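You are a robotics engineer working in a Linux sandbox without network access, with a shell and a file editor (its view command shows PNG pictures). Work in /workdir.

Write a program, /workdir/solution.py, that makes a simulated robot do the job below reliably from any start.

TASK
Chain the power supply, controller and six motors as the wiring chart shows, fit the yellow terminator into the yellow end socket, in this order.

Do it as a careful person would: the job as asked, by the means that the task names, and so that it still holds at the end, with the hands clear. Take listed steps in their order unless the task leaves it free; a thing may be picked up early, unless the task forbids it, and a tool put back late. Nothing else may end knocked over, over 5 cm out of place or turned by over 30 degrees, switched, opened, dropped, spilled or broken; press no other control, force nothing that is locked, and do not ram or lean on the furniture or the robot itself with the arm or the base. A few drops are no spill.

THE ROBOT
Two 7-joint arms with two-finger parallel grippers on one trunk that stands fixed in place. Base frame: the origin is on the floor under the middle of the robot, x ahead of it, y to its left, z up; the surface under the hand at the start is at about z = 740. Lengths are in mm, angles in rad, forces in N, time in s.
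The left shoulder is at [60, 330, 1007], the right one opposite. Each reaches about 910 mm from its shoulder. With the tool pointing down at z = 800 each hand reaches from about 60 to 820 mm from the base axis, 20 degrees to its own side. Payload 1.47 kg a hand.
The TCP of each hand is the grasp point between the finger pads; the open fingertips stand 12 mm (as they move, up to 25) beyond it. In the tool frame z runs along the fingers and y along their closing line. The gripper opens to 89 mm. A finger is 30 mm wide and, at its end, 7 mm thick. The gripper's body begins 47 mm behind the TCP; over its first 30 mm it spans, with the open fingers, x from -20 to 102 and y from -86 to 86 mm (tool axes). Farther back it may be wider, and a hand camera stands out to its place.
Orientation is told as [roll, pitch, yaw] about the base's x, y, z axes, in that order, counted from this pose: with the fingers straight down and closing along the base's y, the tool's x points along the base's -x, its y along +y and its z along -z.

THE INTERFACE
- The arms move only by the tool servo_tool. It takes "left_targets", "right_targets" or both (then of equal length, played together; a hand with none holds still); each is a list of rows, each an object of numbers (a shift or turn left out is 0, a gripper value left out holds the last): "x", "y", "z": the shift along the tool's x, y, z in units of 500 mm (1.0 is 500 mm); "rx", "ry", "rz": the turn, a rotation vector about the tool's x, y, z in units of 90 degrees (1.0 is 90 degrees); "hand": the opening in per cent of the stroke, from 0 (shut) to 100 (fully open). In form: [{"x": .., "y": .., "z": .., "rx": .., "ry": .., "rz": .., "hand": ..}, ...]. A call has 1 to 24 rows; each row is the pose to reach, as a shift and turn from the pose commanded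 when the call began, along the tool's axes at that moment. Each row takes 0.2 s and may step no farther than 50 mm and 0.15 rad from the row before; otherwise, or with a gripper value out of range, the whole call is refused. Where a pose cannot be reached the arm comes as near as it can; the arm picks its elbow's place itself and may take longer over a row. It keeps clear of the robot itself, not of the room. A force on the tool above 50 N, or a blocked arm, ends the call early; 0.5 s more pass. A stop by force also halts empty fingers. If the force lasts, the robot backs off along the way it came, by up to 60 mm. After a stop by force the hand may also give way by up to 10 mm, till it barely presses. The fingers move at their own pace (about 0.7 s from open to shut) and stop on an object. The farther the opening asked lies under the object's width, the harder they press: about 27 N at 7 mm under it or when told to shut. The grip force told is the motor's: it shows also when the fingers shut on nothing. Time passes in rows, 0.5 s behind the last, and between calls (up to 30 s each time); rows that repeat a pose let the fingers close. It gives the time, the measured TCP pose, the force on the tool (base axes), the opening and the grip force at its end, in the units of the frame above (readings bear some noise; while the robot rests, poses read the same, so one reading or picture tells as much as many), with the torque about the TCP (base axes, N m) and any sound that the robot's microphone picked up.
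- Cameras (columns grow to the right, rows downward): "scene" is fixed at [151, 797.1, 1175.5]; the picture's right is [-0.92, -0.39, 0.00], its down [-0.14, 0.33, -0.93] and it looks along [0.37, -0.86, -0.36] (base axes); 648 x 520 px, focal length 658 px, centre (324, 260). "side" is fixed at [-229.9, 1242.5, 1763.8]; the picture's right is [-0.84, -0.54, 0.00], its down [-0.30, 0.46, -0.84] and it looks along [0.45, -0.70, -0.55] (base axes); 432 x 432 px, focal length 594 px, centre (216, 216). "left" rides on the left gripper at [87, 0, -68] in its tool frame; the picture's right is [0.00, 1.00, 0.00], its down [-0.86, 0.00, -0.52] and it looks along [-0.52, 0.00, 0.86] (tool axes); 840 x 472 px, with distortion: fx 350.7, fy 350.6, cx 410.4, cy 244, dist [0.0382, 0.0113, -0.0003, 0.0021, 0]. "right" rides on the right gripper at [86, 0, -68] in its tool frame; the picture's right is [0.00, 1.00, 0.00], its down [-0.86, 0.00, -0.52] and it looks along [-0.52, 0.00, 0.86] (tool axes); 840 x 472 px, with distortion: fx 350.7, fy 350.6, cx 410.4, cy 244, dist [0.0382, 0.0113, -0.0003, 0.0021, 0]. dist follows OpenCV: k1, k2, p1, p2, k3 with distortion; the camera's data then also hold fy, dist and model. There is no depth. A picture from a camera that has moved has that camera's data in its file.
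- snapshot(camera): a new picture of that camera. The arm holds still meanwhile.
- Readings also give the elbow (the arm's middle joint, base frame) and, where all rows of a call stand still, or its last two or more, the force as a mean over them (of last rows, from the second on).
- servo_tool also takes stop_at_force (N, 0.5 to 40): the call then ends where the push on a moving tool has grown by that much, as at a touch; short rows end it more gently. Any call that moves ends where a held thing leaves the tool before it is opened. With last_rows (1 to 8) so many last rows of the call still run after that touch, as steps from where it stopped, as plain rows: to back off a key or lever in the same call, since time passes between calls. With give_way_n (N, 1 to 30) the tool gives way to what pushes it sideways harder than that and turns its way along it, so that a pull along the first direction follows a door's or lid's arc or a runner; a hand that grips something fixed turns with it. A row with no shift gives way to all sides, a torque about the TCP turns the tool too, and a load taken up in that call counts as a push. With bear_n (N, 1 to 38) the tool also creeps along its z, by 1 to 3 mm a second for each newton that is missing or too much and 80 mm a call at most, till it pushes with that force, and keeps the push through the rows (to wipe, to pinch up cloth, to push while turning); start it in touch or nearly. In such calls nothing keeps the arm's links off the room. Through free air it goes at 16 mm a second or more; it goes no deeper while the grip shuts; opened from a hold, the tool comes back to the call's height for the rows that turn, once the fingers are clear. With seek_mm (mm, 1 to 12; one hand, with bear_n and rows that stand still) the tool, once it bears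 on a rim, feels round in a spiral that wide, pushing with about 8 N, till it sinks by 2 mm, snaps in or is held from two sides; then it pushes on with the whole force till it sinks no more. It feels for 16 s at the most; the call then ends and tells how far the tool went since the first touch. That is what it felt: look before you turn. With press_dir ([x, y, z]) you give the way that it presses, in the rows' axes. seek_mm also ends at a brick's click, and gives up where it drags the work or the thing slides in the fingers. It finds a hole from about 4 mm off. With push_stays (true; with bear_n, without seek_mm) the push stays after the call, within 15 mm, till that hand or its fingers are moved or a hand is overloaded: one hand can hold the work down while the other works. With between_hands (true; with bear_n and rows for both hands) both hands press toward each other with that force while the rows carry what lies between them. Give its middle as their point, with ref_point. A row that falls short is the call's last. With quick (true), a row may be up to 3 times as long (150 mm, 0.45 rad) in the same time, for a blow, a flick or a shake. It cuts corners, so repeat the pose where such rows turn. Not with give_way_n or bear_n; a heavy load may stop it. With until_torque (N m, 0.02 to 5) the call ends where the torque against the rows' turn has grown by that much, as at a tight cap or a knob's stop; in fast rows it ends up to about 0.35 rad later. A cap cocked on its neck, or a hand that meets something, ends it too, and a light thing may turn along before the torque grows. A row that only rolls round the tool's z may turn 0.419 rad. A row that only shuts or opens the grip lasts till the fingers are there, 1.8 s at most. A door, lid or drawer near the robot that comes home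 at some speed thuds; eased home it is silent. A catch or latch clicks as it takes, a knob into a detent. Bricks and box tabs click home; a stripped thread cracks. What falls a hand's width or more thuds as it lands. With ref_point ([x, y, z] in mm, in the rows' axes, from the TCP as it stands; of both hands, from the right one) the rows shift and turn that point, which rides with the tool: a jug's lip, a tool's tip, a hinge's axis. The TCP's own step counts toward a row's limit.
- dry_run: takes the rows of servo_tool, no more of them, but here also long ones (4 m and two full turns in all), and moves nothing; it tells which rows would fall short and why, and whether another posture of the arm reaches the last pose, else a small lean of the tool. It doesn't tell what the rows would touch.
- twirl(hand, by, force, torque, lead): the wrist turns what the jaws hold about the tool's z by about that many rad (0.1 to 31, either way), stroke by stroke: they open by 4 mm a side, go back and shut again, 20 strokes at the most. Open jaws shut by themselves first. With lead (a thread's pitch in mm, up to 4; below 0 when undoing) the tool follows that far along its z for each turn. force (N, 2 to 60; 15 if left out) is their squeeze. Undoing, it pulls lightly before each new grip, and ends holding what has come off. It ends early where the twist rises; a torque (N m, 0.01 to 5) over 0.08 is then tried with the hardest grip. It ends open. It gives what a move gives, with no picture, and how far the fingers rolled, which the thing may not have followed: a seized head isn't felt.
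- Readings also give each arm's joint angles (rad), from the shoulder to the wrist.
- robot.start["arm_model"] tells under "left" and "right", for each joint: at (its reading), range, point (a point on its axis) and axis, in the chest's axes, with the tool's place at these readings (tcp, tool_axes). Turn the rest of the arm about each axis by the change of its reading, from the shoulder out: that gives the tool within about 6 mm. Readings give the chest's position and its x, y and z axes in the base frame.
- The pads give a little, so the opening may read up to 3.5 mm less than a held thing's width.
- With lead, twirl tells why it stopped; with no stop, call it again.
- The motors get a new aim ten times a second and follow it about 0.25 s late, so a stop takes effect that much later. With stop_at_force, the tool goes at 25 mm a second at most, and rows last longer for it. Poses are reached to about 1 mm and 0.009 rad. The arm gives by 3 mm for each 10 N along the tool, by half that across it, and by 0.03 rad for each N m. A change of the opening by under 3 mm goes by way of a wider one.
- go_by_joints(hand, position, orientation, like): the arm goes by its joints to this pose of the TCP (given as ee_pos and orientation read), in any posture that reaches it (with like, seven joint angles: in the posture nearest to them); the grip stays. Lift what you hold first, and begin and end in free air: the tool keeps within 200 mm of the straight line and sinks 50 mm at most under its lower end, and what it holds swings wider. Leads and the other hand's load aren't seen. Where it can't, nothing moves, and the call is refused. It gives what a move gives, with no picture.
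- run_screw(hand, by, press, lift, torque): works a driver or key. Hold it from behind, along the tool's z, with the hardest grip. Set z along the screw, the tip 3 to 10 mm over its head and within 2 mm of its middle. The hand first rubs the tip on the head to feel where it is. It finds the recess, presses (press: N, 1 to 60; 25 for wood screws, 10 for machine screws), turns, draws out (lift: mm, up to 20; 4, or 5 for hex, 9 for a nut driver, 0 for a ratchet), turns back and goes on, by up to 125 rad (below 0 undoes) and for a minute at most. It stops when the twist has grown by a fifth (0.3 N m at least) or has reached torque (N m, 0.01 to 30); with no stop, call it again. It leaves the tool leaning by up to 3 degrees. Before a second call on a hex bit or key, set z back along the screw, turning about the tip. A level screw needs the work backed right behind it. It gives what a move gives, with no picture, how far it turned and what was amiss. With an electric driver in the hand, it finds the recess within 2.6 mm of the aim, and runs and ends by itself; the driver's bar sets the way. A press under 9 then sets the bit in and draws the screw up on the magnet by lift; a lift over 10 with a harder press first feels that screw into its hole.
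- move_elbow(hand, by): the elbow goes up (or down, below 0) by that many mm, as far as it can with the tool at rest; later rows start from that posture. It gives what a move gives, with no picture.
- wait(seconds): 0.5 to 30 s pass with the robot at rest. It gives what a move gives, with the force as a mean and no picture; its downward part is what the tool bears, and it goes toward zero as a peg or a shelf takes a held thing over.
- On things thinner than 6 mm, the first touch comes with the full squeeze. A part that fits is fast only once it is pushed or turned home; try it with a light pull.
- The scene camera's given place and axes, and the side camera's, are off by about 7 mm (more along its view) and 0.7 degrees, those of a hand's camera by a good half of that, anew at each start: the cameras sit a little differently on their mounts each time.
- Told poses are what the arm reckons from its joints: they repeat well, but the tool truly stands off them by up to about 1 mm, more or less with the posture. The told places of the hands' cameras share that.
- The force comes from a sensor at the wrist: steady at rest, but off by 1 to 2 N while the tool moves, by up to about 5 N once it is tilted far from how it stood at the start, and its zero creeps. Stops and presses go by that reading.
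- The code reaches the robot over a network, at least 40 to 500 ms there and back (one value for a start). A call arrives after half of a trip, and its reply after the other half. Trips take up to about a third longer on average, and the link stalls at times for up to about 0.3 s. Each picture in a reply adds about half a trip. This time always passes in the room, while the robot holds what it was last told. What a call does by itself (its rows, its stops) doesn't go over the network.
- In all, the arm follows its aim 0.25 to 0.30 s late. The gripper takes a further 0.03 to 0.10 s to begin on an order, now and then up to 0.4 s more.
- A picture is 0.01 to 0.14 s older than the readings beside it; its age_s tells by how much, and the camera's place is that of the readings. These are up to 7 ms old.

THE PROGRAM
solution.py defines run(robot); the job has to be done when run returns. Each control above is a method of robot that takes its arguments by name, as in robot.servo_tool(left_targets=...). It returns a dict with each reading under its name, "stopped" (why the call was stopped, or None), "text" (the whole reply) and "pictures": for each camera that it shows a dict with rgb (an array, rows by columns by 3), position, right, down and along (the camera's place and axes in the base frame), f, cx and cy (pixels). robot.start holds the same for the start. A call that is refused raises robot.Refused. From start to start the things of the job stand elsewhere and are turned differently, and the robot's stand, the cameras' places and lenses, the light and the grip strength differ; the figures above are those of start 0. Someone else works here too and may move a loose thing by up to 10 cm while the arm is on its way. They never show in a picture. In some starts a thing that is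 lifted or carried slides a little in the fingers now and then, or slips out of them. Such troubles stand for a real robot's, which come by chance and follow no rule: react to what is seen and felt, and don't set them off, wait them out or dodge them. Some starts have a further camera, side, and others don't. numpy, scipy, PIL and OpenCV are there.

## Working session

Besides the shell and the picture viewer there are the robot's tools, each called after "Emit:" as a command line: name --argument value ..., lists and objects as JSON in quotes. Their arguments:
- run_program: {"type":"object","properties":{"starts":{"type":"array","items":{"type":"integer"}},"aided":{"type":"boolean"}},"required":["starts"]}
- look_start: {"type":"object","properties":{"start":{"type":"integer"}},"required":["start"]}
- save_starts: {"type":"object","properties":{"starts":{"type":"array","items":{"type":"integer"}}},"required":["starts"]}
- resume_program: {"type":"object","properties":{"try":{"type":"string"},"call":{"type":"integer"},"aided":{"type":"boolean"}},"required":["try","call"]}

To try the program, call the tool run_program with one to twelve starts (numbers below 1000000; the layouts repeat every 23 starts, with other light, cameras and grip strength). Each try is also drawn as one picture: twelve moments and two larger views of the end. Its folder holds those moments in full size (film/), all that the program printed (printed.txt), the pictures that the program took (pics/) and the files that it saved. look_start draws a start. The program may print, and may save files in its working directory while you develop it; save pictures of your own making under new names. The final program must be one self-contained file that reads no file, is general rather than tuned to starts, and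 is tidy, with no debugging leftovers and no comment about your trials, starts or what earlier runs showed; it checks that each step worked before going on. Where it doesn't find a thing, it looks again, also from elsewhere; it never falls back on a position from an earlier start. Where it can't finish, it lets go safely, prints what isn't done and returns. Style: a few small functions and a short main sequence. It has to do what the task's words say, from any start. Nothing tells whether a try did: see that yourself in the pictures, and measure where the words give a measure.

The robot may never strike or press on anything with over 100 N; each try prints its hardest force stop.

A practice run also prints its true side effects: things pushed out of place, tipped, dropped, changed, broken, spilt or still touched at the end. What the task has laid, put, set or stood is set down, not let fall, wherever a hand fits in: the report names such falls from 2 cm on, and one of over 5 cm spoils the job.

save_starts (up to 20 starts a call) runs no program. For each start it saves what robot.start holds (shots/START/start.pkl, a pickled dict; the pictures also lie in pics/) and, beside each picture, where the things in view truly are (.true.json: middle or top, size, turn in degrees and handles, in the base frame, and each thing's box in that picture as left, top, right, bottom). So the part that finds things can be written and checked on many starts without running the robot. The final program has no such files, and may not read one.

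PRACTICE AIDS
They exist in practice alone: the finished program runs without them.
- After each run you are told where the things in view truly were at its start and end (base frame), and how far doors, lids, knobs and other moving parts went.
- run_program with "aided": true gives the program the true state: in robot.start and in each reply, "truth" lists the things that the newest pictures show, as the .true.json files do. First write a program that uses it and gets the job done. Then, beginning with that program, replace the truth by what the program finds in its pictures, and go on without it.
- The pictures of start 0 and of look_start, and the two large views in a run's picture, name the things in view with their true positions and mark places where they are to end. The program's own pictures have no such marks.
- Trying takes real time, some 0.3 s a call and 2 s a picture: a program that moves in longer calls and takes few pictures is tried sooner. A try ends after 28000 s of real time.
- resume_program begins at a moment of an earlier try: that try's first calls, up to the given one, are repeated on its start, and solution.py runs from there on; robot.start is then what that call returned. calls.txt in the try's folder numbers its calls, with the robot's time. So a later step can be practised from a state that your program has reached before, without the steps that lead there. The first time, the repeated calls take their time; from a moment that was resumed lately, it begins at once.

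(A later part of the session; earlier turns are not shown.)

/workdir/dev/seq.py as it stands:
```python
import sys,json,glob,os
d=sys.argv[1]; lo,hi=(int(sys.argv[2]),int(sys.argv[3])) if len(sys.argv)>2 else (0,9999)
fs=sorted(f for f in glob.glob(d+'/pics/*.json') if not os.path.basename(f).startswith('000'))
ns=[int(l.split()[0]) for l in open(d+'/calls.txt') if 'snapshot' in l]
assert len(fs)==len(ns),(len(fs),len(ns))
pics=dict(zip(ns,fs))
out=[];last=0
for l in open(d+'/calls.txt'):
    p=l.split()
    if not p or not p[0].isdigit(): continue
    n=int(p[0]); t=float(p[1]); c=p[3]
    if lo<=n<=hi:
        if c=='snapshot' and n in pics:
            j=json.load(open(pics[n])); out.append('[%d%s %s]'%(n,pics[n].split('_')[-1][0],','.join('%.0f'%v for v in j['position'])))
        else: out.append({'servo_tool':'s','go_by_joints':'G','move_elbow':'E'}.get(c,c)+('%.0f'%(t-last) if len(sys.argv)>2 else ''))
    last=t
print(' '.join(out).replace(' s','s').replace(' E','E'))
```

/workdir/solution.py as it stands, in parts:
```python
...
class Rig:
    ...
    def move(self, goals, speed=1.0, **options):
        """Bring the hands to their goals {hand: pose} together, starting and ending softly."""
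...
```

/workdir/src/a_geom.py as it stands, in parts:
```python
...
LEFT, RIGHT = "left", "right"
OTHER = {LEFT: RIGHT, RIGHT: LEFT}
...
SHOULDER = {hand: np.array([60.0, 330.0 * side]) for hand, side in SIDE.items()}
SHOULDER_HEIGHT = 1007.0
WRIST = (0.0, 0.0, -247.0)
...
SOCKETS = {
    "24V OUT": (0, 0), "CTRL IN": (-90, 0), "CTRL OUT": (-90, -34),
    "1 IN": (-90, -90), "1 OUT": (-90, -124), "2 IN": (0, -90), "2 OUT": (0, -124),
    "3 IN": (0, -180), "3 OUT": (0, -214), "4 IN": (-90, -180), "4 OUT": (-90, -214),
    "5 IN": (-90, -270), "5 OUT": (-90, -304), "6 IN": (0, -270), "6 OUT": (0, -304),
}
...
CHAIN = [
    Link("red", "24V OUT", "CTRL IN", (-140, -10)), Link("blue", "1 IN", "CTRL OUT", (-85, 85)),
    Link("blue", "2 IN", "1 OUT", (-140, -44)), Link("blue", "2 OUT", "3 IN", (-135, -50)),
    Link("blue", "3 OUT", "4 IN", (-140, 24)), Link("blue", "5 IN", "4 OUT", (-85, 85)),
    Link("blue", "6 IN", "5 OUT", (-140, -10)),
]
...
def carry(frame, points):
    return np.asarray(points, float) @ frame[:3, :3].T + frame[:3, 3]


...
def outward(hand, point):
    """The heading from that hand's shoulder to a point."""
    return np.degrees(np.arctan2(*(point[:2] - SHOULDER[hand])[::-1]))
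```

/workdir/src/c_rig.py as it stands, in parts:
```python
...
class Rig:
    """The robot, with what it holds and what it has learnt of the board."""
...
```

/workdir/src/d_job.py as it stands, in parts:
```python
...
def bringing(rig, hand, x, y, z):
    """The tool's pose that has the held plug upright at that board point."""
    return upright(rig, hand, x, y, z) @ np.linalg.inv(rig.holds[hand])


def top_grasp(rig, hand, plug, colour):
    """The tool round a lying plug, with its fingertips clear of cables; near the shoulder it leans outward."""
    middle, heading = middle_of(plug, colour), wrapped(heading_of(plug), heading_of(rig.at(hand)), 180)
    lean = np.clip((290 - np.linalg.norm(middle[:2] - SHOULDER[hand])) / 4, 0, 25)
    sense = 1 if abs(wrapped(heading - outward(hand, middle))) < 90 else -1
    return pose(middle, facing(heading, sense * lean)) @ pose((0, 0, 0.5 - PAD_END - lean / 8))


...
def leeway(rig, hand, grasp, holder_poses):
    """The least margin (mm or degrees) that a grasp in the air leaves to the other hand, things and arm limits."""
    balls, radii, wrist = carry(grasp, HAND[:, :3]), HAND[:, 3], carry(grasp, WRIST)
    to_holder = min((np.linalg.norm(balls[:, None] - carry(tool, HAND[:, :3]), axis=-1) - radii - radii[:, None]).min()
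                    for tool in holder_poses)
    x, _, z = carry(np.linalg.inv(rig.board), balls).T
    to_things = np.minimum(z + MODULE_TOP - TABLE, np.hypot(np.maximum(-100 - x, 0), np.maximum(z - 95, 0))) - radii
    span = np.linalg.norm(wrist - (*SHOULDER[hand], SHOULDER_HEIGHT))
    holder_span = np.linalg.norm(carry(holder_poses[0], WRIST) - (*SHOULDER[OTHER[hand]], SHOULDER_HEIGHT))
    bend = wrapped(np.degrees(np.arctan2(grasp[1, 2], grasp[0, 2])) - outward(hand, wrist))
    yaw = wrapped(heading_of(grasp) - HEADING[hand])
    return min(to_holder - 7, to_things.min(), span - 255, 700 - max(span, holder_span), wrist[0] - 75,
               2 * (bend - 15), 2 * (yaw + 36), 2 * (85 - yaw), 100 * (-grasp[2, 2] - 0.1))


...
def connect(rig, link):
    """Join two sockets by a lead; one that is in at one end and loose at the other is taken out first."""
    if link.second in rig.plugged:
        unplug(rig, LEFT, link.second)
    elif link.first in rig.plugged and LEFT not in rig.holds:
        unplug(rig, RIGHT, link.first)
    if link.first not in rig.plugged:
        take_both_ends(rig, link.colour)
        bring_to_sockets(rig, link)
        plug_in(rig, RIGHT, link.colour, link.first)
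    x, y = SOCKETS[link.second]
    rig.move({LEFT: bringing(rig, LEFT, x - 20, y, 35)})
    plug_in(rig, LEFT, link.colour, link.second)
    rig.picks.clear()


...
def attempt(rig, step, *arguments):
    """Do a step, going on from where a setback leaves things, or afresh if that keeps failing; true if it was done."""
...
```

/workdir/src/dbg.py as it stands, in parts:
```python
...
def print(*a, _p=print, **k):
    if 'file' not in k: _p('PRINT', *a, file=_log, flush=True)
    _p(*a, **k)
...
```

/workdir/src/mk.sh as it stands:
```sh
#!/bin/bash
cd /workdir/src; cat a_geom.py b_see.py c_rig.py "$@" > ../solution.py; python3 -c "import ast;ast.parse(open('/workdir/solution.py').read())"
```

```bash
cd /workdir/runs; python3 ../dev/seq.py 033_start65 135 215; echo; python3 ../dev/seq.py 033_start65 265 560 | cut -c1-2600
```

```text
s3s1s2s2s2E1 G4s5 [143r 456,112,1161]s2 [145r 515,43,1163]s3 [147r 466,-240,1162]s3E1s2 [151r 352,-154,901]s2s2s1s1s5s4s4s4s4E1 [162r 308,52,1158]s3E2 [165l 119,81,964]s2 [167l 119,24,964]s5s2s1s2 [172l 190,41,912]s2s2s1s1s2s3s4s2s4s4E1 [184l 187,70,1033]s3 [186r 373,-162,963]s2 [188r 418,-130,963]s5s2s1s2 [193r 314,-93,889]s2s2s2s2 [198r 397,8,862]s2s8s1s2s2s2 G4s2 [207l 257,198,859]s2s6s1s2s2s3E1 G4

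s2s1s2 [268r 329,-91,877]s2s2s2s2 [273r 488,9,862]s2s6s1s2s2s2 G3s2 [282l 257,108,859]s2s7s1s2s2s2E1 G4s5 [292r 455,113,1162]s2 [294r 515,43,1163]s3 [296r 467,-240,1163]s2s2 [299r 460,-156,903]s2s1s1s1s12s6s2s4s4E1 [310r 310,52,1158]s3E2 [313l 120,80,964]s2 [315l 119,24,964]s4s2s1s2 [320l 191,43,911]s2s2s1s1s1s3s4s2s4E1s4E1 [333l 186,69,1031]s3 [335r 374,-162,962]s2 [337r 418,-130,963]s5s2s1s2 [342r 314,-93,889]s2s2s2s2 [347r 488,-26,862]s2s7s1s2s2s2 G3s2 [356l 347,52,858]s2s7s1s2s1s3 G4s5 [365r 455,113,1162]s2 [367r 516,43,1162]s3 [369r 467,-241,1161]s2 [371l 464,404,1163]s3s2 [374l 493,423,904]s2s1s1s1s5s5E1s4E2s5E1 [386l 310,-1,1160]s3 [388r 373,-161,963]s2 [390r 418,-130,964]s5s2s1s2 [395r 312,-102,900]s2s2s1s1s2s3s4s3s5E1 [406r 310,-112,1117]s3E2 [409l 119,81,964]s2 [411l 119,25,963]s4s2s1s1 [416l 188,28,906]s3s2s2s2 [421r 488,-116,861]s2s5s2s2s2s2 G3s2 [430l 257,51,858]s2s8s1s2s2s3E1 G4s5 [440r 457,113,1161]s2 [442r 515,43,1163]s3 [444r 466,-241,1162]s2 [446l 465,402,1163]s3s2 [449l 434,382,903]s2s1s1s2s5s5E1s4s5E1 [460l 309,-1,1158]s3 [462r 373,-161,963]s2 [464r 419,-130,962]s6s2s1s1 [469r 309,-102,898]s2s2s1s1s1s3s4s3s5E1 [480r 310,-111,1117]s3E1 [483l 119,80,963]s2 [485l 120,26,964]s5s2s1s1 [490l 187,29,910]s3s2s2s2 [495r 398,-172,860]s2s8s1s2s2s3 G3s2s1s2s1s2E1 G3s1s5s2s2s1s1s2s9s3E1s4s4E1 [523r 309,-111,1118]s3E2 [526l 119,80,964]s2 [528l 119,25,963]s5s2s1s2 [533l 182,32,898]s3s2s2s2 [538r 400,-174,858]s2s10s1s2s2s2 G3s2 [547l 256,17,857]s2s5s1s2s2s2 G3s5 [556r 455,114,1162]s2 [558r 516,41,1162]s3 [560r 464,-241,1163]
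```

```bash
cd /workdir/src; ./mk.sh d_job.py dbg.py
```

```text
(no output)
```

Emit:
run_program --starts '[65,66,61,88,111,69,70,72,73,74,75,76]'

```text
start 65: the program ran to its end; ended at 1229 s after 599 calls; force stops 0; side effects: none; picture: runs/034_start65/film.png
truly, at the start (base frame, mm): red lead middle [403.0, 491.0, 743.0]; red plug middle [298.0, 450.0, 746.0], turned -69.0 degrees; red plug middle [508.0, 532.0, 746.0], turned -69.0 degrees; blue lead middle [535.0, 435.0, 743.0]; blue plug middle [428.0, 407.0, 746.0], turned -75.0 degrees; blue plug middle [643.0, 463.0, 746.0], turned -75.0 degrees; blue lead middle [477.0, 391.0, 743.0]; blue plug middle [367.0, 369.0, 746.0], turned -79.0 degrees; blue plug middle [586.0, 411.0, 746.0], turned -79.0 degrees; blue lead middle [400.0, 340.0, 743.0]; blue plug middle [291.0, 364.0, 746.0], turned -102.0 degrees; blue plug middle [508.0, 316.0, 746.0], turned -102.0 degrees; blue lead middle [396.0, -155.0, 745.0]; blue plug middle [284.0, -150.0, 746.0], turned -94.0 degrees; blue plug middle [507.0, -153.0, 747.0], turned -85.0 degrees; blue lead middle [502.0, -174.0, 743.0]
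truly, at the end (base frame, mm): red lead middle [448.0, 251.0, 833.0]; red plug middle [396.0, 232.0, 793.0], turned 180.0 degrees; red plug middle [487.0, 231.0, 793.0], turned -179.0 degrees; blue lead middle [450.0, 51.0, 843.0]; blue plug middle [397.0, 52.0, 794.0], turned -180.0 degrees; blue plug middle [487.0, 18.0, 794.0], turned -180.0 degrees; blue lead middle [403.0, -6.0, 855.0]; blue plug middle [397.0, 18.0, 794.0], turned -180.0 degrees; blue plug middle [397.0, -37.0, 794.0], turned -179.0 degrees; blue lead middle [442.0, -34.0, 830.0]; blue plug middle [397.0, -72.0, 794.0], turned -179.0 degrees; blue plug middle [487.0, -37.0, 794.0], turned 180.0 degrees; blue lead middle [392.0, 171.0, 855.0]; blue plug middle [397.0, 142.0, 794.0], turned 1.0 degrees; blue plug middle [397.0, 198.0, 794.0], turned 1.0 degrees; blue lead middle [498.0, 65.0, 836.0]
Setback in wire: a move fell short
Done: all plugs are in.

start 66: the program ran to its end; ended at 1213 s after 578 calls; force stops 0; side effects: none; picture: runs/034_start66/film.png
truly, at the start (base frame, mm): red lead middle [535.0, 466.0, 743.0]; red plug middle [428.0, 500.0, 746.0], turned -108.0 degrees; red plug middle [642.0, 431.0, 746.0], turned -108.0 degrees; blue lead middle [623.0, 391.0, 743.0]; blue plug middle [516.0, 362.0, 746.0], turned -75.0 degrees; blue plug middle [731.0, 419.0, 746.0], turned -75.0 degrees; blue lead middle [544.0, 341.0, 743.0]; blue plug middle [433.0, 336.0, 746.0], turned -87.0 degrees; blue plug middle [656.0, 346.0, 746.0], turned -87.0 degrees; blue lead middle [452.0, 281.0, 743.0]; blue plug middle [341.0, 286.0, 746.0], turned -93.0 degrees; blue plug middle [563.0, 275.0, 746.0], turned -93.0 degrees; blue lead middle [569.0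, -209.0, 743.0]; blue plug middle [457.0, -204.0, 746.0], turned -93.0 degrees; blue plug middle [680.0, -218.0, 746.0], turned -95.0 degrees; blue lead middle [590.0, -284.0, 743.0]
truly, at the end (base frame, mm): red lead middle [497.0, 201.0, 834.0]; red plug middle [446.0, 182.0, 793.0], turned -179.0 degrees; red plug middle [537.0, 181.0, 793.0], turned -179.0 degrees; blue lead middle [452.0, -58.0, 854.0]; blue plug middle [447.0, -32.0, 794.0], turned -180.0 degrees; blue plug middle [447.0, -88.0, 794.0], turned 180.0 degrees; blue lead middle [502.0, 0.0, 842.0]; blue plug middle [447.0, 2.0, 794.0], turned -179.0 degrees; blue plug middle [537.0, -32.0, 794.0], turned 180.0 degrees; blue lead middle [493.0, -84.0, 829.0]; blue plug middle [447.0, -122.0, 794.0], turned -179.0 degrees; blue plug middle [537.0, -88.0, 794.0], turned -178.0 degrees; blue lead middle [490.0, 59.0, 841.0]; blue plug middle [537.0, 92.0, 794.0], turned 1.0 degrees; blue plug middle [447.0, 58.0, 794.0], turned 0.0 degrees; blue lead middle [550.0, 14.0, 835.0]
Done: all plugs are in.

start 61: the program ran to its end; ended at 1309 s after 645 calls; force stops 0; side effects: none; picture: runs/034_start61/film.png
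truly, at the start (base frame, mm): red lead middle [477.0, 302.0, 743.0]; red plug middle [371.0, 266.0, 746.0], turned -72.0 degrees; red plug middle [584.0, 336.0, 746.0], turned -72.0 degrees; blue lead middle [337.0, 227.0, 743.0]; blue plug middle [226.0, 216.0, 746.0], turned -84.0 degrees; blue plug middle [448.0, 237.0, 746.0], turned -84.0 degrees; blue lead middle [431.0, 180.0, 743.0]; blue plug middle [321.0, 160.0, 746.0], turned -80.0 degrees; blue plug middle [541.0, 199.0, 746.0], turned -80.0 degrees; blue lead middle [511.0, 143.0, 743.0]; blue plug middle [404.0, 113.0, 746.0], turned -74.0 degrees; blue plug middle [618.0, 173.0, 746.0], turned -74.0 degrees; blue lead middle [506.0, -373.0, 743.0]; blue plug middle [401.0, -337.0, 746.0], turned -109.0 degrees; blue plug middle [612.0, -409.0, 746.0], turned -109.0 degrees; blue lead middle [451.0, -436.0, 743.0]
truly, at the end (base frame, mm): red lead middle [397.0, 51.0, 835.0]; red plug middle [346.0, 32.0, 793.0], turned -179.0 degrees; red plug middle [437.0, 31.0, 793.0], turned -180.0 degrees; blue lead middle [351.0, -208.0, 855.0]; blue plug middle [347.0, -238.0, 794.0], turned 0.0 degrees; blue plug middle [347.0, -182.0, 794.0], turned 1.0 degrees; blue lead middle [401.0, -148.0, 842.0]; blue plug middle [347.0, -148.0, 794.0], turned -180.0 degrees; blue plug middle [437.0, -181.0, 794.0], turned 180.0 degrees; blue lead middle [394.0, -235.0, 831.0]; blue plug middle [437.0, -239.0, 794.0], turned 0.0 degrees; blue plug middle [347.0, -272.0, 794.0], turned 1.0 degrees; blue lead middle [449.0, -136.0, 835.0]; blue plug middle [437.0, -92.0, 793.0], turned 0.0 degrees; blue plug middle [437.0, -148.0, 794.0], turned 0.0 degrees; blue lead middle [391.0, -90.0, 841.0]
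Done: all plugs are in.

start 88: the program ran to its end; ended at 1293 s after 652 calls; force stops 0; side effects: none; picture: runs/034_start88/film.png
truly, at the start (base frame, mm): red lead middle [403.0, 491.0, 743.0]; red plug middle [298.0, 450.0, 746.0], turned -69.0 degrees; red plug middle [508.0, 532.0, 746.0], turned -69.0 degrees; blue lead middle [535.0, 435.0, 743.0]; blue plug middle [428.0, 407.0, 746.0], turned -75.0 degrees; blue plug middle [643.0, 463.0, 746.0], turned -75.0 degrees; blue lead middle [477.0, 391.0, 743.0]; blue plug middle [367.0, 369.0, 746.0], turned -79.0 degrees; blue plug middle [586.0, 411.0, 746.0], turned -79.0 degrees; blue lead middle [400.0, 340.0, 743.0]; blue plug middle [291.0, 364.0, 746.0], turned -102.0 degrees; blue plug middle [508.0, 316.0, 746.0], turned -102.0 degrees; blue lead middle [396.0, -155.0, 745.0]; blue plug middle [284.0, -150.0, 746.0], turned -94.0 degrees; blue plug middle [507.0, -153.0, 747.0], turned -85.0 degrees; blue lead middle [502.0, -174.0, 743.0]
truly, at the end (base frame, mm): red lead middle [449.0, 251.0, 831.0]; red plug middle [396.0, 232.0, 793.0], turned -180.0 degrees; red plug middle [487.0, 231.0, 793.0], turned -178.0 degrees; blue lead middle [451.0, 52.0, 842.0]; blue plug middle [397.0, 52.0, 794.0], turned -179.0 degrees; blue plug middle [487.0, 18.0, 794.0], turned -180.0 degrees; blue lead middle [403.0, -6.0, 855.0]; blue plug middle [397.0, 18.0, 794.0], turned -179.0 degrees; blue plug middle [397.0, -38.0, 794.0], turned -180.0 degrees; blue lead middle [442.0, -35.0, 830.0]; blue plug middle [396.0, -72.0, 794.0], turned -179.0 degrees; blue plug middle [487.0, -37.0, 794.0], turned -179.0 degrees; blue lead middle [390.0, 173.0, 855.0]; blue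 plug middle [397.0, 143.0, 794.0], turned 0.0 degrees; blue plug middle [397.0, 198.0, 794.0], turned 0.0 degrees; blue lead middle [500.0, 66.0, 835.0]
Setback in wire: a move fell short
Setback in wire: a move fell short
Done: all plugs are in.

start 111: the program ran to its end; ended at 1178 s after 607 calls; force stops 0; side effects: none; picture: runs/034_start111/film.png
truly, at the start (base frame, mm): red lead middle [403.0, 491.0, 743.0]; red plug middle [298.0, 450.0, 746.0], turned -69.0 degrees; red plug middle [508.0, 532.0, 746.0], turned -69.0 degrees; blue lead middle [535.0, 435.0, 743.0]; blue plug middle [428.0, 407.0, 746.0], turned -75.0 degrees; blue plug middle [643.0, 463.0, 746.0], turned -75.0 degrees; blue lead middle [477.0, 391.0, 743.0]; blue plug middle [367.0, 369.0, 746.0], turned -79.0 degrees; blue plug middle [586.0, 411.0, 746.0], turned -79.0 degrees; blue lead middle [400.0, 340.0, 743.0]; blue plug middle [291.0, 364.0, 746.0], turned -102.0 degrees; blue plug middle [508.0, 316.0, 746.0], turned -102.0 degrees; blue lead middle [396.0, -155.0, 745.0]; blue plug middle [284.0, -150.0, 746.0], turned -94.0 degrees; blue plug middle [507.0, -153.0, 747.0], turned -85.0 degrees; blue lead middle [502.0, -174.0, 743.0]
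truly, at the end (base frame, mm): red lead middle [449.0, 251.0, 833.0]; red plug middle [397.0, 232.0, 793.0], turned -180.0 degrees; red plug middle [487.0, 231.0, 793.0], turned -179.0 degrees; blue lead middle [450.0, 53.0, 843.0]; blue plug middle [397.0, 52.0, 794.0], turned -180.0 degrees; blue plug middle [487.0, 19.0, 794.0], turned -180.0 degrees; blue lead middle [403.0, -6.0, 855.0]; blue plug middle [397.0, 18.0, 794.0], turned -180.0 degrees; blue plug middle [397.0, -37.0, 794.0], turned -180.0 degrees; blue lead middle [442.0, -35.0, 830.0]; blue plug middle [397.0, -72.0, 794.0], turned -179.0 degrees; blue plug middle [487.0, -38.0, 794.0], turned 180.0 degrees; blue lead middle [392.0, 172.0, 855.0]; blue plug middle [397.0, 143.0, 794.0], turned 0.0 degrees; blue plug middle [397.0, 198.0, 794.0], turned 0.0 degrees; blue lead middle [498.0, 64.0, 836.0]
Setback in terminate: the right fingers shut to 0.0 mm, which is not a plug
Done: all plugs are in.

start 69: the program ran to its end; ended at 1324 s after 589 calls; force stops 0; side effects: none; picture: runs/034_start69/film.png
truly, at the start (base frame, mm): red lead middle [529.0, 323.0, 743.0]; red plug middle [417.0, 313.0, 746.0], turned -85.0 degrees; red plug middle [641.0, 333.0, 746.0], turned -85.0 degrees; blue lead middle [383.0, 193.0, 743.0]; blue plug middle [286.0, 248.0, 746.0], turned -120.0 degrees; blue plug middle [478.0, 134.0, 746.0], turned -124.0 degrees; blue lead middle [526.0, 259.0, 743.0]; blue plug middle [419.0, 225.0, 746.0], turned -73.0 degrees; blue plug middle [632.0, 291.0, 746.0], turned -73.0 degrees; blue lead middle [477.0, 160.0, 743.0]; blue plug middle [369.0, 179.0, 746.0], turned -110.0 degrees; blue plug middle [588.0, 164.0, 746.0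], turned -82.0 degrees; blue lead middle [520.0, -308.0, 743.0]; blue plug middle [411.0, -285.0, 746.0], turned -100.0 degrees; blue plug middle [630.0, -329.0, 746.0], turned -97.0 degrees; blue lead middle [531.0, -311.0, 744.0]
truly, at the end (base frame, mm): red lead middle [447.0, 101.0, 834.0]; red plug middle [396.0, 82.0, 793.0], turned -180.0 degrees; red plug middle [487.0, 81.0, 793.0], turned -180.0 degrees; blue lead middle [402.0, -157.0, 855.0]; blue plug middle [397.0, -132.0, 794.0], turned -180.0 degrees; blue plug middle [397.0, -187.0, 794.0], turned -179.0 degrees; blue lead middle [452.0, -98.0, 843.0]; blue plug middle [397.0, -98.0, 794.0], turned -180.0 degrees; blue plug middle [487.0, -132.0, 794.0], turned -179.0 degrees; blue lead middle [441.0, -182.0, 829.0]; blue plug middle [397.0, -222.0, 794.0], turned -179.0 degrees; blue plug middle [487.0, -187.0, 794.0], turned -178.0 degrees; blue lead middle [441.0, -39.0, 841.0]; blue plug middle [487.0, -7.0, 794.0], turned 1.0 degrees; blue plug middle [397.0, -42.0, 794.0], turned 0.0 degrees; blue lead middle [499.0, -85.0, 835.0]
Done: all plugs are in.

start 70: the program ran to its end; ended at 1266 s after 612 calls; force stops 0; side effects: none; picture: runs/034_start70/film.png
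truly, at the start (base frame, mm): red lead middle [479.0, 348.0, 743.0]; red plug middle [384.0, 409.0, 746.0], turned -123.0 degrees; red plug middle [573.0, 286.0, 746.0], turned -123.0 degrees; blue lead middle [488.0, 236.0, 744.0]; blue plug middle [378.0, 255.0, 746.0], turned -100.0 degrees; blue plug middle [598.0, 218.0, 746.0], turned -98.0 degrees; blue lead middle [421.0, 237.0, 743.0]; blue plug middle [311.0, 223.0, 746.0], turned -85.0 degrees; blue plug middle [531.0, 246.0, 746.0], turned -90.0 degrees; blue lead middle [352.0, 147.0, 743.0]; blue plug middle [249.0, 102.0, 746.0], turned -67.0 degrees; blue plug middle [455.0, 190.0, 746.0], turned -67.0 degrees; blue lead middle [340.0, -334.0, 743.0]; blue plug middle [228.0, -341.0, 746.0], turned -87.0 degrees; blue plug middle [451.0, -328.0, 746.0], turned -87.0 degrees; blue lead middle [419.0, -399.0, 744.0]
truly, at the end (base frame, mm): red lead middle [397.0, 101.0, 835.0]; red plug middle [346.0, 82.0, 793.0], turned -179.0 degrees; red plug middle [437.0, 81.0, 793.0], turned -179.0 degrees; blue lead middle [352.0, -156.0, 855.0]; blue plug middle [347.0, -132.0, 794.0], turned -178.0 degrees; blue plug middle [347.0, -188.0, 794.0], turned -179.0 degrees; blue lead middle [401.0, -100.0, 843.0]; blue plug middle [347.0, -98.0, 794.0], turned -179.0 degrees; blue plug middle [437.0, -132.0, 794.0], turned -180.0 degrees; blue lead middle [394.0, -186.0, 831.0]; blue plug middle [437.0, -189.0, 794.0], turned 1.0 degrees; blue plug middle [347.0, -222.0, 794.0], turned 1.0 degrees; blue lead middle [344.0, 20.0, 855.0]; blue plug middle [347.0, 48.0, 794.0], turned -179.0 degrees; blue plug middle [347.0, -8.0, 794.0], turned 180.0 degrees; blue lead middle [391.0, -37.0, 843.0]
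Done: all plugs are in.

start 72: the program ran to its end; ended at 1374 s after 585 calls; force stops 0; side effects: none; picture: runs/034_start72/film.png
truly, at the start (base frame, mm): red lead middle [482.0, 391.0, 743.0]; red plug middle [384.0, 336.0, 746.0], turned -61.0 degrees; red plug middle [580.0, 445.0, 746.0], turned -61.0 degrees; blue lead middle [611.0, 406.0, 743.0]; blue plug middle [504.0, 378.0, 746.0], turned -75.0 degrees; blue plug middle [719.0, 434.0, 746.0], turned -75.0 degrees; blue lead middle [592.0, 332.0, 743.0]; blue plug middle [481.0, 331.0, 746.0], turned -90.0 degrees; blue plug middle [704.0, 334.0, 746.0], turned -89.0 degrees; blue lead middle [460.0, 305.0, 744.0]; blue plug middle [353.0, 273.0, 746.0], turned -74.0 degrees; blue plug middle [565.0, 344.0, 746.0], turned -64.0 degrees; blue lead middle [505.0, -177.0, 743.0]; blue plug middle [394.0, -182.0, 746.0], turned -88.0 degrees; blue plug middle [617.0, -174.0, 746.0], turned -88.0 degrees; blue lead middle [554.0, -243.0, 743.0]
truly, at the end (base frame, mm): red lead middle [497.0, 201.0, 836.0]; red plug middle [446.0, 182.0, 793.0], turned 180.0 degrees; red plug middle [537.0, 181.0, 793.0], turned -179.0 degrees; blue lead middle [501.0, 2.0, 842.0]; blue plug middle [447.0, 2.0, 794.0], turned -179.0 degrees; blue plug middle [537.0, -32.0, 794.0], turned -180.0 degrees; blue lead middle [453.0, -56.0, 855.0]; blue plug middle [447.0, -32.0, 794.0], turned -179.0 degrees; blue plug middle [447.0, -88.0, 794.0], turned 180.0 degrees; blue lead middle [493.0, -85.0, 831.0]; blue plug middle [537.0, -88.0, 794.0], turned 1.0 degrees; blue plug middle [447.0, -122.0, 794.0], turned 2.0 degrees; blue lead middle [491.0, 60.0, 841.0]; blue plug middle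 [537.0, 92.0, 794.0], turned 1.0 degrees; blue plug middle [447.0, 58.0, 794.0], turned 0.0 degrees; blue lead middle [550.0, 14.0, 834.0]
Done: all plugs are in.

start 73: the program ran to its end; ended at 1359 s after 614 calls; force stops 0; side effects: none; picture: runs/034_start73/film.png
truly, at the start (base frame, mm): red lead middle [542.0, 313.0, 743.0]; red plug middle [437.0, 355.0, 746.0], turned -112.0 degrees; red plug middle [646.0, 270.0, 746.0], turned -112.0 degrees; blue lead middle [513.0, 203.0, 743.0]; blue plug middle [403.0, 187.0, 746.0], turned -82.0 degrees; blue plug middle [624.0, 218.0, 746.0], turned -82.0 degrees; blue lead middle [394.0, 289.0, 743.0]; blue plug middle [289.0, 328.0, 746.0], turned -110.0 degrees; blue plug middle [498.0, 250.0, 746.0], turned -110.0 degrees; blue lead middle [398.0, 217.0, 743.0]; blue plug middle [287.0, 227.0, 746.0], turned -96.0 degrees; blue plug middle [509.0, 206.0, 749.0], turned -96.0 degrees; blue lead middle [522.0, -283.0, 745.0]; blue plug middle [410.0, -280.0, 747.0], turned -89.0 degrees; blue plug middle [633.0, -292.0, 746.0], turned -94.0 degrees; blue lead middle [401.0, -270.0, 743.0]
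truly, at the end (base frame, mm): red lead middle [448.0, 151.0, 833.0]; red plug middle [396.0, 132.0, 793.0], turned -179.0 degrees; red plug middle [487.0, 131.0, 793.0], turned -179.0 degrees; blue lead middle [444.0, -136.0, 831.0]; blue plug middle [487.0, -139.0, 794.0], turned 1.0 degrees; blue plug middle [397.0, -172.0, 794.0], turned 1.0 degrees; blue lead middle [452.0, -52.0, 843.0]; blue plug middle [487.0, -83.0, 794.0], turned 1.0 degrees; blue plug middle [397.0, -48.0, 794.0], turned 1.0 degrees; blue lead middle [401.0, -107.0, 855.0]; blue plug middle [397.0, -82.0, 794.0], turned -179.0 degrees; blue plug middle [397.0, -138.0, 794.0], turned 180.0 degrees; blue lead middle [441.0, 10.0, 841.0]; blue plug middle [487.0, 42.0, 794.0], turned 1.0 degrees; blue plug middle [397.0, 8.0, 794.0], turned 2.0 degrees; blue lead middle [392.0, 73.0, 855.0]
Setback in wire: the blue plug is no longer where it lay
Done: all plugs are in.

start 74: the program ran to its end; ended at 1248 s after 575 calls; force stops 0; side effects: none; picture: runs/034_start74/film.png
truly, at the start (base frame, mm): red lead middle [610.0, 415.0, 743.0]; red plug middle [498.0, 403.0, 746.0], turned -84.0 degrees; red plug middle [722.0, 425.0, 746.0], turned -84.0 degrees; blue lead middle [682.0, 347.0, 743.0]; blue plug middle [571.0, 339.0, 746.0], turned -86.0 degrees; blue plug middle [793.0, 355.0, 746.0], turned -86.0 degrees; blue lead middle [579.0, 264.0, 743.0]; blue plug middle [468.0, 278.0, 746.0], turned -97.0 degrees; blue plug middle [690.0, 249.0, 746.0], turned -97.0 degrees; blue lead middle [581.0, 186.0, 743.0]; blue plug middle [470.0, 171.0, 746.0], turned -82.0 degrees; blue plug middle [691.0, 201.0, 746.0], turned -82.0 degrees; blue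 lead middle [685.0, -294.0, 743.0]; blue plug middle [581.0, -256.0, 746.0], turned -110.0 degrees; blue plug middle [790.0, -332.0, 746.0], turned -110.0 degrees; blue lead middle [550.0, -312.0, 743.0]
truly, at the end (base frame, mm): red lead middle [598.0, 151.0, 833.0]; red plug middle [546.0, 132.0, 793.0], turned -180.0 degrees; red plug middle [637.0, 131.0, 793.0], turned 179.0 degrees; blue lead middle [552.0, -107.0, 855.0]; blue plug middle [547.0, -82.0, 794.0], turned -179.0 degrees; blue plug middle [547.0, -138.0, 794.0], turned -179.0 degrees; blue lead middle [602.0, -50.0, 843.0]; blue plug middle [547.0, -48.0, 794.0], turned -179.0 degrees; blue plug middle [637.0, -82.0, 794.0], turned 179.0 degrees; blue lead middle [593.0, -134.0, 830.0]; blue plug middle [637.0, -138.0, 794.0], turned 2.0 degrees; blue plug middle [547.0, -172.0, 794.0], turned 0.0 degrees; blue lead middle [649.0, -36.0, 834.0]; blue plug middle [637.0, 8.0, 794.0], turned 1.0 degrees; blue plug middle [637.0, -48.0, 794.0], turned 1.0 degrees; blue lead middle [541.0, 69.0, 855.0]
Done: all plugs are in.

start 75: the program ran to its end; ended at 1300 s after 568 calls; force stops 0; side effects: none; picture: runs/034_start75/film.png
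truly, at the start (base frame, mm): red lead middle [500.0, 427.0, 743.0]; red plug middle [389.0, 409.0, 746.0], turned -81.0 degrees; red plug middle [611.0, 444.0, 746.0], turned -81.0 degrees; blue lead middle [625.0, 412.0, 743.0]; blue plug middle [516.0, 389.0, 746.0], turned -79.0 degrees; blue plug middle [734.0, 433.0, 746.0], turned -79.0 degrees; blue lead middle [614.0, 315.0, 743.0]; blue plug middle [517.0, 260.0, 746.0], turned -60.0 degrees; blue plug middle [716.0, 359.0, 746.0], turned -71.0 degrees; blue lead middle [532.0, 284.0, 743.0]; blue plug middle [432.0, 335.0, 746.0], turned -116.0 degrees; blue plug middle [630.0, 232.0, 746.0], turned -117.0 degrees; blue lead middle [680.0, -179.0, 743.0]; blue plug middle [573.0, -210.0, 746.0], turned -74.0 degrees; blue plug middle [787.0, -150.0, 746.0], turned -74.0 degrees; blue lead middle [572.0, -257.0, 744.0]
truly, at the end (base frame, mm): red lead middle [548.0, 202.0, 829.0]; red plug middle [496.0, 182.0, 793.0], turned -180.0 degrees; red plug middle [587.0, 181.0, 793.0], turned -179.0 degrees; blue lead middle [503.0, -57.0, 854.0]; blue plug middle [497.0, -32.0, 794.0], turned -179.0 degrees; blue plug middle [497.0, -88.0, 794.0], turned -178.0 degrees; blue lead middle [543.0, -83.0, 829.0]; blue plug middle [498.0, -122.0, 794.0], turned -179.0 degrees; blue plug middle [587.0, -88.0, 793.0], turned -178.0 degrees; blue lead middle [554.0, 3.0, 842.0]; blue plug middle [498.0, 2.0, 794.0], turned -180.0 degrees; blue plug middle [587.0, -31.0, 794.0], turned -179.0 degrees; blue lead middle [600.0, 14.0, 834.0]; blue plug middle [587.0, 58.0, 794.0], turned 0.0 degrees; blue plug middle [587.0, 2.0, 794.0], turned 1.0 degrees; blue lead middle [492.0, 122.0, 855.0]
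Done: all plugs are in.

start 76: the program ran to its end; ended at 1707 s after 694 calls; force stops 0; side effects: none; picture: runs/034_start76/film.png
truly, at the start (base frame, mm): red lead middle [536.0, 356.0, 744.0]; red plug middle [431.0, 398.0, 746.0], turned -113.0 degrees; red plug middle [639.0, 312.0, 746.0], turned -114.0 degrees; blue lead middle [564.0, 331.0, 743.0]; blue plug middle [458.0, 297.0, 746.0], turned -73.0 degrees; blue plug middle [670.0, 365.0, 746.0], turned -72.0 degrees; blue lead middle [489.0, 280.0, 743.0]; blue plug middle [380.0, 301.0, 746.0], turned -102.0 degrees; blue plug middle [599.0, 260.0, 746.0], turned -101.0 degrees; blue lead middle [542.0, 204.0, 743.0]; blue plug middle [431.0, 192.0, 746.0], turned -84.0 degrees; blue plug middle [653.0, 215.0, 746.0], turned -84.0 degrees; blue lead middle [458.0, -253.0, 743.0]; blue plug middle [348.0, -239.0, 746.0], turned -97.0 degrees; blue plug middle [569.0, -267.0, 746.0], turned -97.0 degrees; blue lead middle [535.0, -318.0, 743.0]
truly, at the end (base frame, mm): red lead middle [499.0, 151.0, 832.0]; red plug middle [447.0, 132.0, 793.0], turned 180.0 degrees; red plug middle [537.0, 131.0, 793.0], turned -179.0 degrees; blue lead middle [453.0, -109.0, 855.0]; blue plug middle [447.0, -82.0, 794.0], turned -180.0 degrees; blue plug middle [447.0, -139.0, 794.0], turned -179.0 degrees; blue lead middle [503.0, -50.0, 843.0]; blue plug middle [448.0, -48.0, 794.0], turned -180.0 degrees; blue plug middle [537.0, -82.0, 794.0], turned -178.0 degrees; blue lead middle [493.0, -134.0, 831.0]; blue plug middle [537.0, -138.0, 794.0], turned 2.0 degrees; blue plug middle [447.0, -172.0, 794.0], turned 0.0 degrees; blue lead middle [460.0, 86.0, 844.0];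 blue plug middle [447.0, 41.0, 794.0], turned -1.0 degrees; blue plug middle [447.0, 98.0, 794.0], turned -180.0 degrees; blue lead middle [491.0, 12.0, 842.0]
Setback in wire: the plug slipped out of the left hand
Setback in wire: the plug slipped out of the left hand
Setback in terminate: the plug slipped out of the right hand
Done: all plugs are in.
```

```bash
cd /workdir; cp dev/solution_033.py solution.py; cd runs; for s in 65 88; do echo == $s; grep -B4 -A6 'SETBACK a move fell' 034_start$s/log.txt | grep -v 'pic \|PRINT' | cut -c1-215; done; echo == 111; grep -B12 -A3 'SETBACK the right fingers' 034_start111/log.txt | cut -c1-150; echo == 76; grep -B12 'SETBACK the plug slipped out of the right' 034_start76/log.txt | cut -c1-150
```

```text
== 65
>> plug_in left red CTRL IN #83
held left off [-0.   2.4  1.6] rot [ 2.2 -0.5 -0.1] red at [378.  233.1 831.2] yaw 0 tilt 0 match 93
  #85 t185 servo l (367,232,849) w12.0 F2 q -0.5 -0.6 0.7 3.1 -1.2 -0.3 -1.6  ["(row 2: the arm would meet the robot's body; short by 9.0 mm and 0.0 rad)"]
SETBACK a move fell short
>> withdraw #85
  #86 t186 servo r (400,-400,1080) w26.0 F0 q -0.0 -0.5 -0.1 2.1 -0.1 1.4 -0.2  
>> connect 24V OUT #86
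  #87 t187 servo l (362,232,854) w12.0 F3 q -0.4 -0.6 0.5 3.0 -1.6 -0.2 -1.4  
>> plug_in left red CTRL IN #87
== 88
>> plug_in left red CTRL IN #89
held left off [0.7 2.  0.5] rot [ 2.8 -0.2  0.2] red at [376.5 232.4 831.3] yaw -0 tilt 0 match 93
  #91 t199 servo l (361,233,852) w12.0 F1 q -0.3 -0.6 0.5 3.1 -1.1 -0.2 -1.8  ["(row 2: the arm would meet the robot's body; short by 10.0 mm and 0.0 rad)"]
SETBACK a move fell short
>> withdraw #91
  #92 t200 servo r (400,-400,1080) w26.0 F0 q -0.1 -0.5 -0.1 2.1 -0.1 1.4 -0.1  
>> connect 24V OUT #92
  #93 t201 servo l (362,232,852) w12.0 F1 q -0.3 -0.6 0.5 3.1 -1.1 -0.2 -1.8  
>> plug_in left red CTRL IN #93
held left off [0.7 1.7 0.2] rot [ 3.  -0.2  0.1] red at [377.2 232.3 831. ] yaw -0 tilt 0 match 94
  #95 t202 servo l (362,232,852) w12.0 F1 q -0.3 -0.6 0.5 3.1 -1.1 -0.2 -1.8  ["(row 1: the arm would meet the robot's body; short by 4.0 mm and 0.0 rad)"]
SETBACK a move fell short
>> let_go #95
  #96 t203 servo l (362,232,852) w23.9 F1 q -0.3 -0.6 0.5 3.1 -1.1 -0.2 -1.8  
>> withdraw #96
  #97 t204 servo l (362,232,852) w23.9 F1 q -0.3 -0.6 0.5 3.1 -1.1 -0.2 -1.8  
  #98 t206 servo l (328,231,895) w23.9 F0 q 1.4 -1.6 -0.9 3.2 -1.6 1.5 -1.7  
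== 111
  #547 t1067 servo l (400,400,1080) w88.8 F1 q -0.0 -0.4 -0.1 2.1 -0.1 1.4 -0.2 r (397,-243,1075) w88.8 F1 q 0.0 -0.7 0.2 2.4 0.1 1.2 0.2  
   pic 108r
   awk 0.9 [  77.  -533.6  -39.1]
  #549 t1070 servo r (565,-302,972) w88.8 F1 q -0.0 0.1 0.1 1.9 -0.0 1.1 0.0  
  #550 t1072 servo r (544,-303,836) w49.9 F1 q -0.0 0.2 0.1 2.2 -0.0 0.8 0.0  
   pic 109r
close moved [-0.7  0.8  0.3] yellow at [ 563.7 -300.6  745.9] yaw -87 tilt 92 match 72
  #552 t1074 servo r (564,-300,788) w28.1 F1 q -0.0 0.4 0.1 2.1 -0.1 0.7 0.0  
  #553 t1075 servo r (564,-301,770) w28.1 F1 q -0.0 0.4 0.1 2.1 -0.1 0.6 0.1  
  #554 t1076 servo r (564,-301,770) w14.8 F1 q -0.0 0.4 0.1 2.1 -0.1 0.6 0.0  
  #555 t1077 servo r (564,-301,770) w0.0 F1 q -0.0 0.4 0.1 2.1 -0.1 0.6 0.0  
  #556 t1078 servo r (564,-301,770) w30.0 F1 q -0.0 0.4 0.1 2.1 -0.1 0.6 0.0  
SETBACK the right fingers shut to 0.0 mm, which is not a plug
PRINT Setback in terminate: the right fingers shut to 0.0 mm, which is not a plug
>> withdraw #556
  #557 t1079 servo r (564,-301,770) w30.0 F1 q -0.0 0.4 0.1 2.1 -0.1 0.6 0.0  
== 76
   pic 127r
close moved [ 0.5 -1.1  0.3] yellow at [ 488.3 -281.1  745.9] yaw -0 tilt 92 match 67
  #635 t1574 servo r (488,-281,836) w30.0 F1 q 0.0 0.1 0.1 2.4 -0.0 0.7 0.1  
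  #636 t1579 servo r (488,-302,836) w30.0 F1 q -0.1 0.1 0.2 2.4 -0.0 0.7 -1.5  
  #637 t1583 servo r (488,-302,837) w30.0 F1 q -0.5 0.4 0.1 2.1 1.0 1.4 -2.6  
  #638 t1585 servo r (488,-301,791) w30.0 F1 q -0.5 0.6 0.1 2.1 1.0 1.3 -2.7  
  #639 t1587 servo r (488,-302,766) w30.0 F1 q -0.5 0.6 0.1 2.1 1.0 1.3 -2.7  
  #640 t1588 servo r (488,-302,766) w15.9 F2 q -0.5 0.6 0.1 2.1 1.0 1.3 -2.7  
  #641 t1590 servo r (488,-302,766) w15.9 F1 q -0.5 0.6 0.1 2.1 1.0 1.3 -2.7  
  #642 t1592 servo r (489,-301,806) w15.9 F1 q -0.5 0.5 0.1 2.1 1.0 1.3 -2.6  
  #643 t1596 servo r (488,-333,825) w15.9 F1 q -0.1 0.1 0.1 2.4 -0.0 0.7 -1.6  
  #644 t1600 servo r (502,-329,830) w0.0 F1 q 0.0 0.3 -0.0 2.1 -0.0 1.0 -0.1 stopped in row 18 (right hand): the held thing left the tool; the comm 
SETBACK the plug slipped out of the right hand
```

```bash
cd /workdir/runs; python3 - <<'E'
import re,glob,collections
for f in sorted(glob.glob('/workdir/runs/0[23][0-9]*/log.txt')):
    run=f.split('/')[3]
    if int(run[:3])<22: continue
    step=None; out=[]
    for l in open(f):
        if l.startswith('>>'): step=' '.join(l.split()[1:-1])
        if "robot's body" in l or 'would meet' in l:
            m=re.search(r'\(([-\d,]+)\)',l); k=re.search(r'row (\d+): the arm would meet (.*?);',l)
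            out.append('%s@%s r%s'%(step[:28],m[1],k[1] if k else '?'))
    if out: print(run,'L%d'%(int(run.split('start')[1])%23),len(out),'; '.join(out[:3]))
E
for r in 034_start65 034_start111 032_start12 026_start42; do echo == $r; grep -B1 -A12 '>> plug_in left red' $r/log.txt | grep '^  #\|SEEK' | tail -10 | cut -c1-85; done
```

```text
023_start12 L12 1 withdraw@264,-288,1076 r11
032_start12 L12 1 plug_in left red CTRL IN@332,181,827 r1
034_start65 L19 1 plug_in left red CTRL IN@367,232,849 r2
034_start88 L19 2 plug_in left red CTRL IN@361,233,852 r2; plug_in left red CTRL IN@362,232,852 r1
== 034_start65
  #89 t189 servo l (382,232,832) w12.0 F2 q 0.1 -0.3 0.1 2.9 -2.1 0.1 -0.9  
  #90 t193 servo l (383,232,817) w12.0 F3 q 0.2 -0.2 0.0 2.8 -2.3 0.2 -0.7 stopped in
SEEK left [ 0.5  0.2 -2.1] 4s heard: snap
  #91 t194 servo l (383,232,817) w19.2 F2 q 0.2 -0.2 0.0 2.8 -2.3 0.2 -0.7  
  #92 t196 servo l (349,232,860) w19.2 F2 q -0.5 -0.7 0.6 3.0 -1.8 -0.3 -1.1  
  #93 t197 servo l (348,232,910) w19.2 F2 q -0.7 -0.9 0.7 2.9 -2.1 -0.6 -0.8  
  #94 t199 move_ l (349,232,910) w19.2 F2 q -0.2 -0.6 0.6 2.7 -2.9 -0.4 0.2  
  #95 t202 servo l (348,361,1000) w19.2 F1 q -0.8 -0.1 0.6 2.1 -3.1 -1.2 -0.2  
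  #96 t207 go_by l (400,400,1080) w19.2 F0 q -0.1 -0.4 -0.1 2.1 -0.0 1.4 -0.2  
  #98 t211 servo r (389,112,1075) w88.8 F0 q 0.3 0.2 0.8 1.6 -0.4 1.3 1.2  
== 034_start111
  #84 t179 servo l (383,232,831) w12.0 F0 q 0.3 -0.3 -0.1 2.9 -2.1 0.2 -0.9  
  #85 t183 servo l (383,232,816) w12.0 F1 q 0.4 -0.2 -0.2 2.9 -2.3 0.2 -0.7 stopped i
SEEK left [-0.2 -0.1 -1.7] 4s heard: snap
  #86 t184 servo l (383,232,816) w19.2 F1 q 0.4 -0.2 -0.2 2.9 -2.3 0.2 -0.7  
  #87 t186 servo l (348,232,858) w19.2 F0 q 0.1 -0.6 0.1 3.1 -1.5 0.0 -1.5  
  #88 t187 servo l (348,232,908) w19.2 F1 q 0.6 -1.0 -0.4 3.2 -1.1 0.6 -1.9  
  #89 t190 servo l (348,362,1001) w19.2 F1 q 0.8 -0.9 -0.7 2.5 -0.5 1.5 -2.7  
  #90 t191 move_ l (348,362,1000) w19.2 F1 q 0.3 -0.7 -0.3 2.5 -0.2 1.3 -3.0  
  #91 t195 go_by l (400,400,1080) w19.2 F1 q -0.1 -0.4 -0.1 2.1 -0.0 1.4 -0.2  
  #93 t200 servo r (388,112,1075) w88.8 F1 q 0.3 0.2 0.8 1.6 -0.4 1.3 1.2  
== 032_start12
  #271 t588 servo l (333,181,830) w12.2 F1 q 0.1 -0.5 0.4 3.0 -1.5 0.1 -1.2  
  #272 t589 move_ l (333,181,829) w12.2 F1 q 0.2 -0.5 0.2 3.0 -1.5 0.2 -1.2  
  #273 t591 move_ l (333,181,830) w12.2 F1 q 1.2 -0.6 -0.7 3.0 -1.7 0.6 -1.2  
  #274 t595 servo l (333,182,815) w12.2 F1 q 1.2 -0.5 -0.8 3.0 -1.8 0.6 -1.1 stopped 
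SEEK left [-0.3  0.6 -2. ] 4s heard: snap
  #275 t596 servo l (333,182,815) w19.4 F1 q 1.2 -0.5 -0.8 3.0 -1.8 0.6 -1.1  
  #276 t598 servo l (300,182,858) w19.4 F1 q 1.2 -0.9 -0.5 3.1 -1.4 0.8 -1.4  
  #277 t600 servo l (299,181,910) w19.4 F1 q 1.2 -1.1 -0.4 3.1 -1.1 1.0 -1.6  
  #278 t602 servo l (300,311,1000) w19.4 F1 q 1.2 -1.2 -0.7 2.6 -0.6 1.7 -2.3  
  #279 t604 move_ l (300,311,1000) w19.4 F1 q 0.2 -0.9 -0.1 2.6 -0.1 1.4 -3.0  
== 026_start42
  #83 t194 servo l (381,231,831) w11.9 F2 q 0.2 -0.3 -0.0 2.9 -2.1 0.2 -0.9  
  #84 t196 move_ l (381,231,832) w11.9 F1 q 1.0 -0.5 -0.9 3.0 -1.9 0.5 -1.2  
  #85 t200 servo l (382,232,816) w11.9 F1 q 1.1 -0.4 -0.9 2.9 -2.1 0.5 -1.0 stopped i
SEEK left [ 0.5  0.5 -3.3] 4s heard: snap
  #86 t201 servo l (382,232,816) w18.9 F1 q 1.1 -0.4 -0.9 2.9 -2.1 0.5 -1.0  
  #87 t203 servo l (347,231,859) w18.9 F1 q 0.8 -0.8 -0.7 3.1 -1.6 0.6 -1.5  
  #88 t205 servo l (347,230,908) w18.9 F1 q 0.9 -1.1 -0.5 3.1 -1.3 0.8 -1.8  
  #89 t206 move_ l (348,231,908) w18.9 F1 q 0.6 -1.0 -0.2 3.1 -1.0 0.5 -2.0  
  #90 t209 servo l (347,360,1000) w18.9 F1 q 0.8 -0.9 -0.6 2.5 -0.5 1.4 -2.7  
  #91 t211 move_ l (347,361,1000) w18.9 F0 q 0.2 -0.7 -0.3 2.5 -0.2 1.3 -3.0  
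```

```bash
cd /workdir/src; python3 - <<'E'
def sub(f,pairs):
    s=open(f).read()
    for a,b in pairs:
        assert s.count(a)==1,(f,a)
        s=s.replace(a,b)
    open(f,'w').write(s)
sub('a_geom.py',[('''    return np.degrees(np.arctan2(*(point[:2] - SHOULDER[hand])[::-1]))
''','''    return np.degrees(np.arctan2(*(point[:2] - SHOULDER[hand])[::-1]))


def span_of(hand, tool):
    """How far the wrist is from the shoulder at that pose of the tool."""
    return np.linalg.norm(carry(tool, WRIST) - (*SHOULDER[hand], SHOULDER_HEIGHT))
''')])
sub('d_job.py',[('''    span = np.linalg.norm(wrist - (*SHOULDER[hand], SHOULDER_HEIGHT))
    holder_span = np.linalg.norm(carry(holder_poses[0], WRIST) - (*SHOULDER[OTHER[hand]], SHOULDER_HEIGHT))
''','''    span, holder_span = span_of(hand, grasp), span_of(OTHER[hand], holder_poses[0])
'''),
('''    x, y = SOCKETS[link.second]
    rig.move({LEFT: bringing(rig, LEFT, x - 20, y, 35)})
''','''    rig.move({LEFT: near_socket(rig, link.second)})
'''),
('''def top_grasp(''','''def near_socket(rig, socket):
    """The left hand's stop before a socket: in front of it, or beside it where that would fold the arm too tightly."""
    x, y = SOCKETS[socket]
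    in_front = bringing(rig, LEFT, x - 20, y, 35)
    return in_front if span_of(LEFT, in_front) > 205 else bringing(rig, LEFT, x + 5, y - 20, 35)


def top_grasp(''')])
E
./mk.sh d_job.py; cd ..; awk 'length>120' solution.py; python3 - <<'E'
import numpy as np
g={}; exec(open('/workdir/solution.py').read(),g)
class R: start={}
for bx,by in ((437,181),(487,231),(487,181),(437,131),(437,81),(537,231)):
    rig=g['Rig'](R); rig.board=g['pose']((bx,by,785)); rig.holds['left']=g['good_hold']('left')
    o=[]
    for s in ('CTRL IN','CTRL OUT','1 OUT'):
        x,y=g['SOCKETS'][s]
        o.append('%s front %.0f stop %.0f over %.0f in %.0f'%(s,*[g['span_of']('left',p) for p in (g['bringing'](rig,'left',x-20,y,35),g['near_socket'](rig,s),g['bringing'](rig,'left',x,y,13),g['bringing'](rig,'left',x,y,-2))]))
    print(bx,by,' | '.join(o))
E
```

```text
437 181 CTRL IN front 193 stop 224 over 202 in 200 | CTRL OUT front 220 stop 220 over 228 in 227 | 1 OUT front 299 stop 299 over 305 in 304
487 231 CTRL IN front 197 stop 228 over 210 in 209 | CTRL OUT front 216 stop 216 over 228 in 227 | 1 OUT front 281 stop 281 over 290 in 289
487 181 CTRL IN front 226 stop 226 over 238 in 236 | CTRL OUT front 250 stop 250 over 260 in 259 | 1 OUT front 322 stop 322 over 330 in 329
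437 131 CTRL IN front 234 stop 234 over 241 in 240 | CTRL OUT front 263 stop 263 over 270 in 269 | 1 OUT front 346 stop 346 over 350 in 350
437 81 CTRL IN front 278 stop 278 over 284 in 283 | CTRL OUT front 309 stop 309 over 314 in 313 | 1 OUT front 393 stop 393 over 397 in 396
537 231 CTRL IN front 240 stop 240 over 255 in 254 | CTRL OUT front 256 stop 256 over 270 in 269 | 1 OUT front 312 stop 312 over 324 in 323
```

```bash
cd /workdir/src; cat > x_short.py <<'E'

def run(robot):
    rig = Rig(robot)
    attempt(rig, survey)
    attempt(rig, wire, CHAIN[:1])
    print(sorted(rig.plugged))
E
./mk.sh d_job.py dbg.py x_short.py
```

```text
(no output)
```

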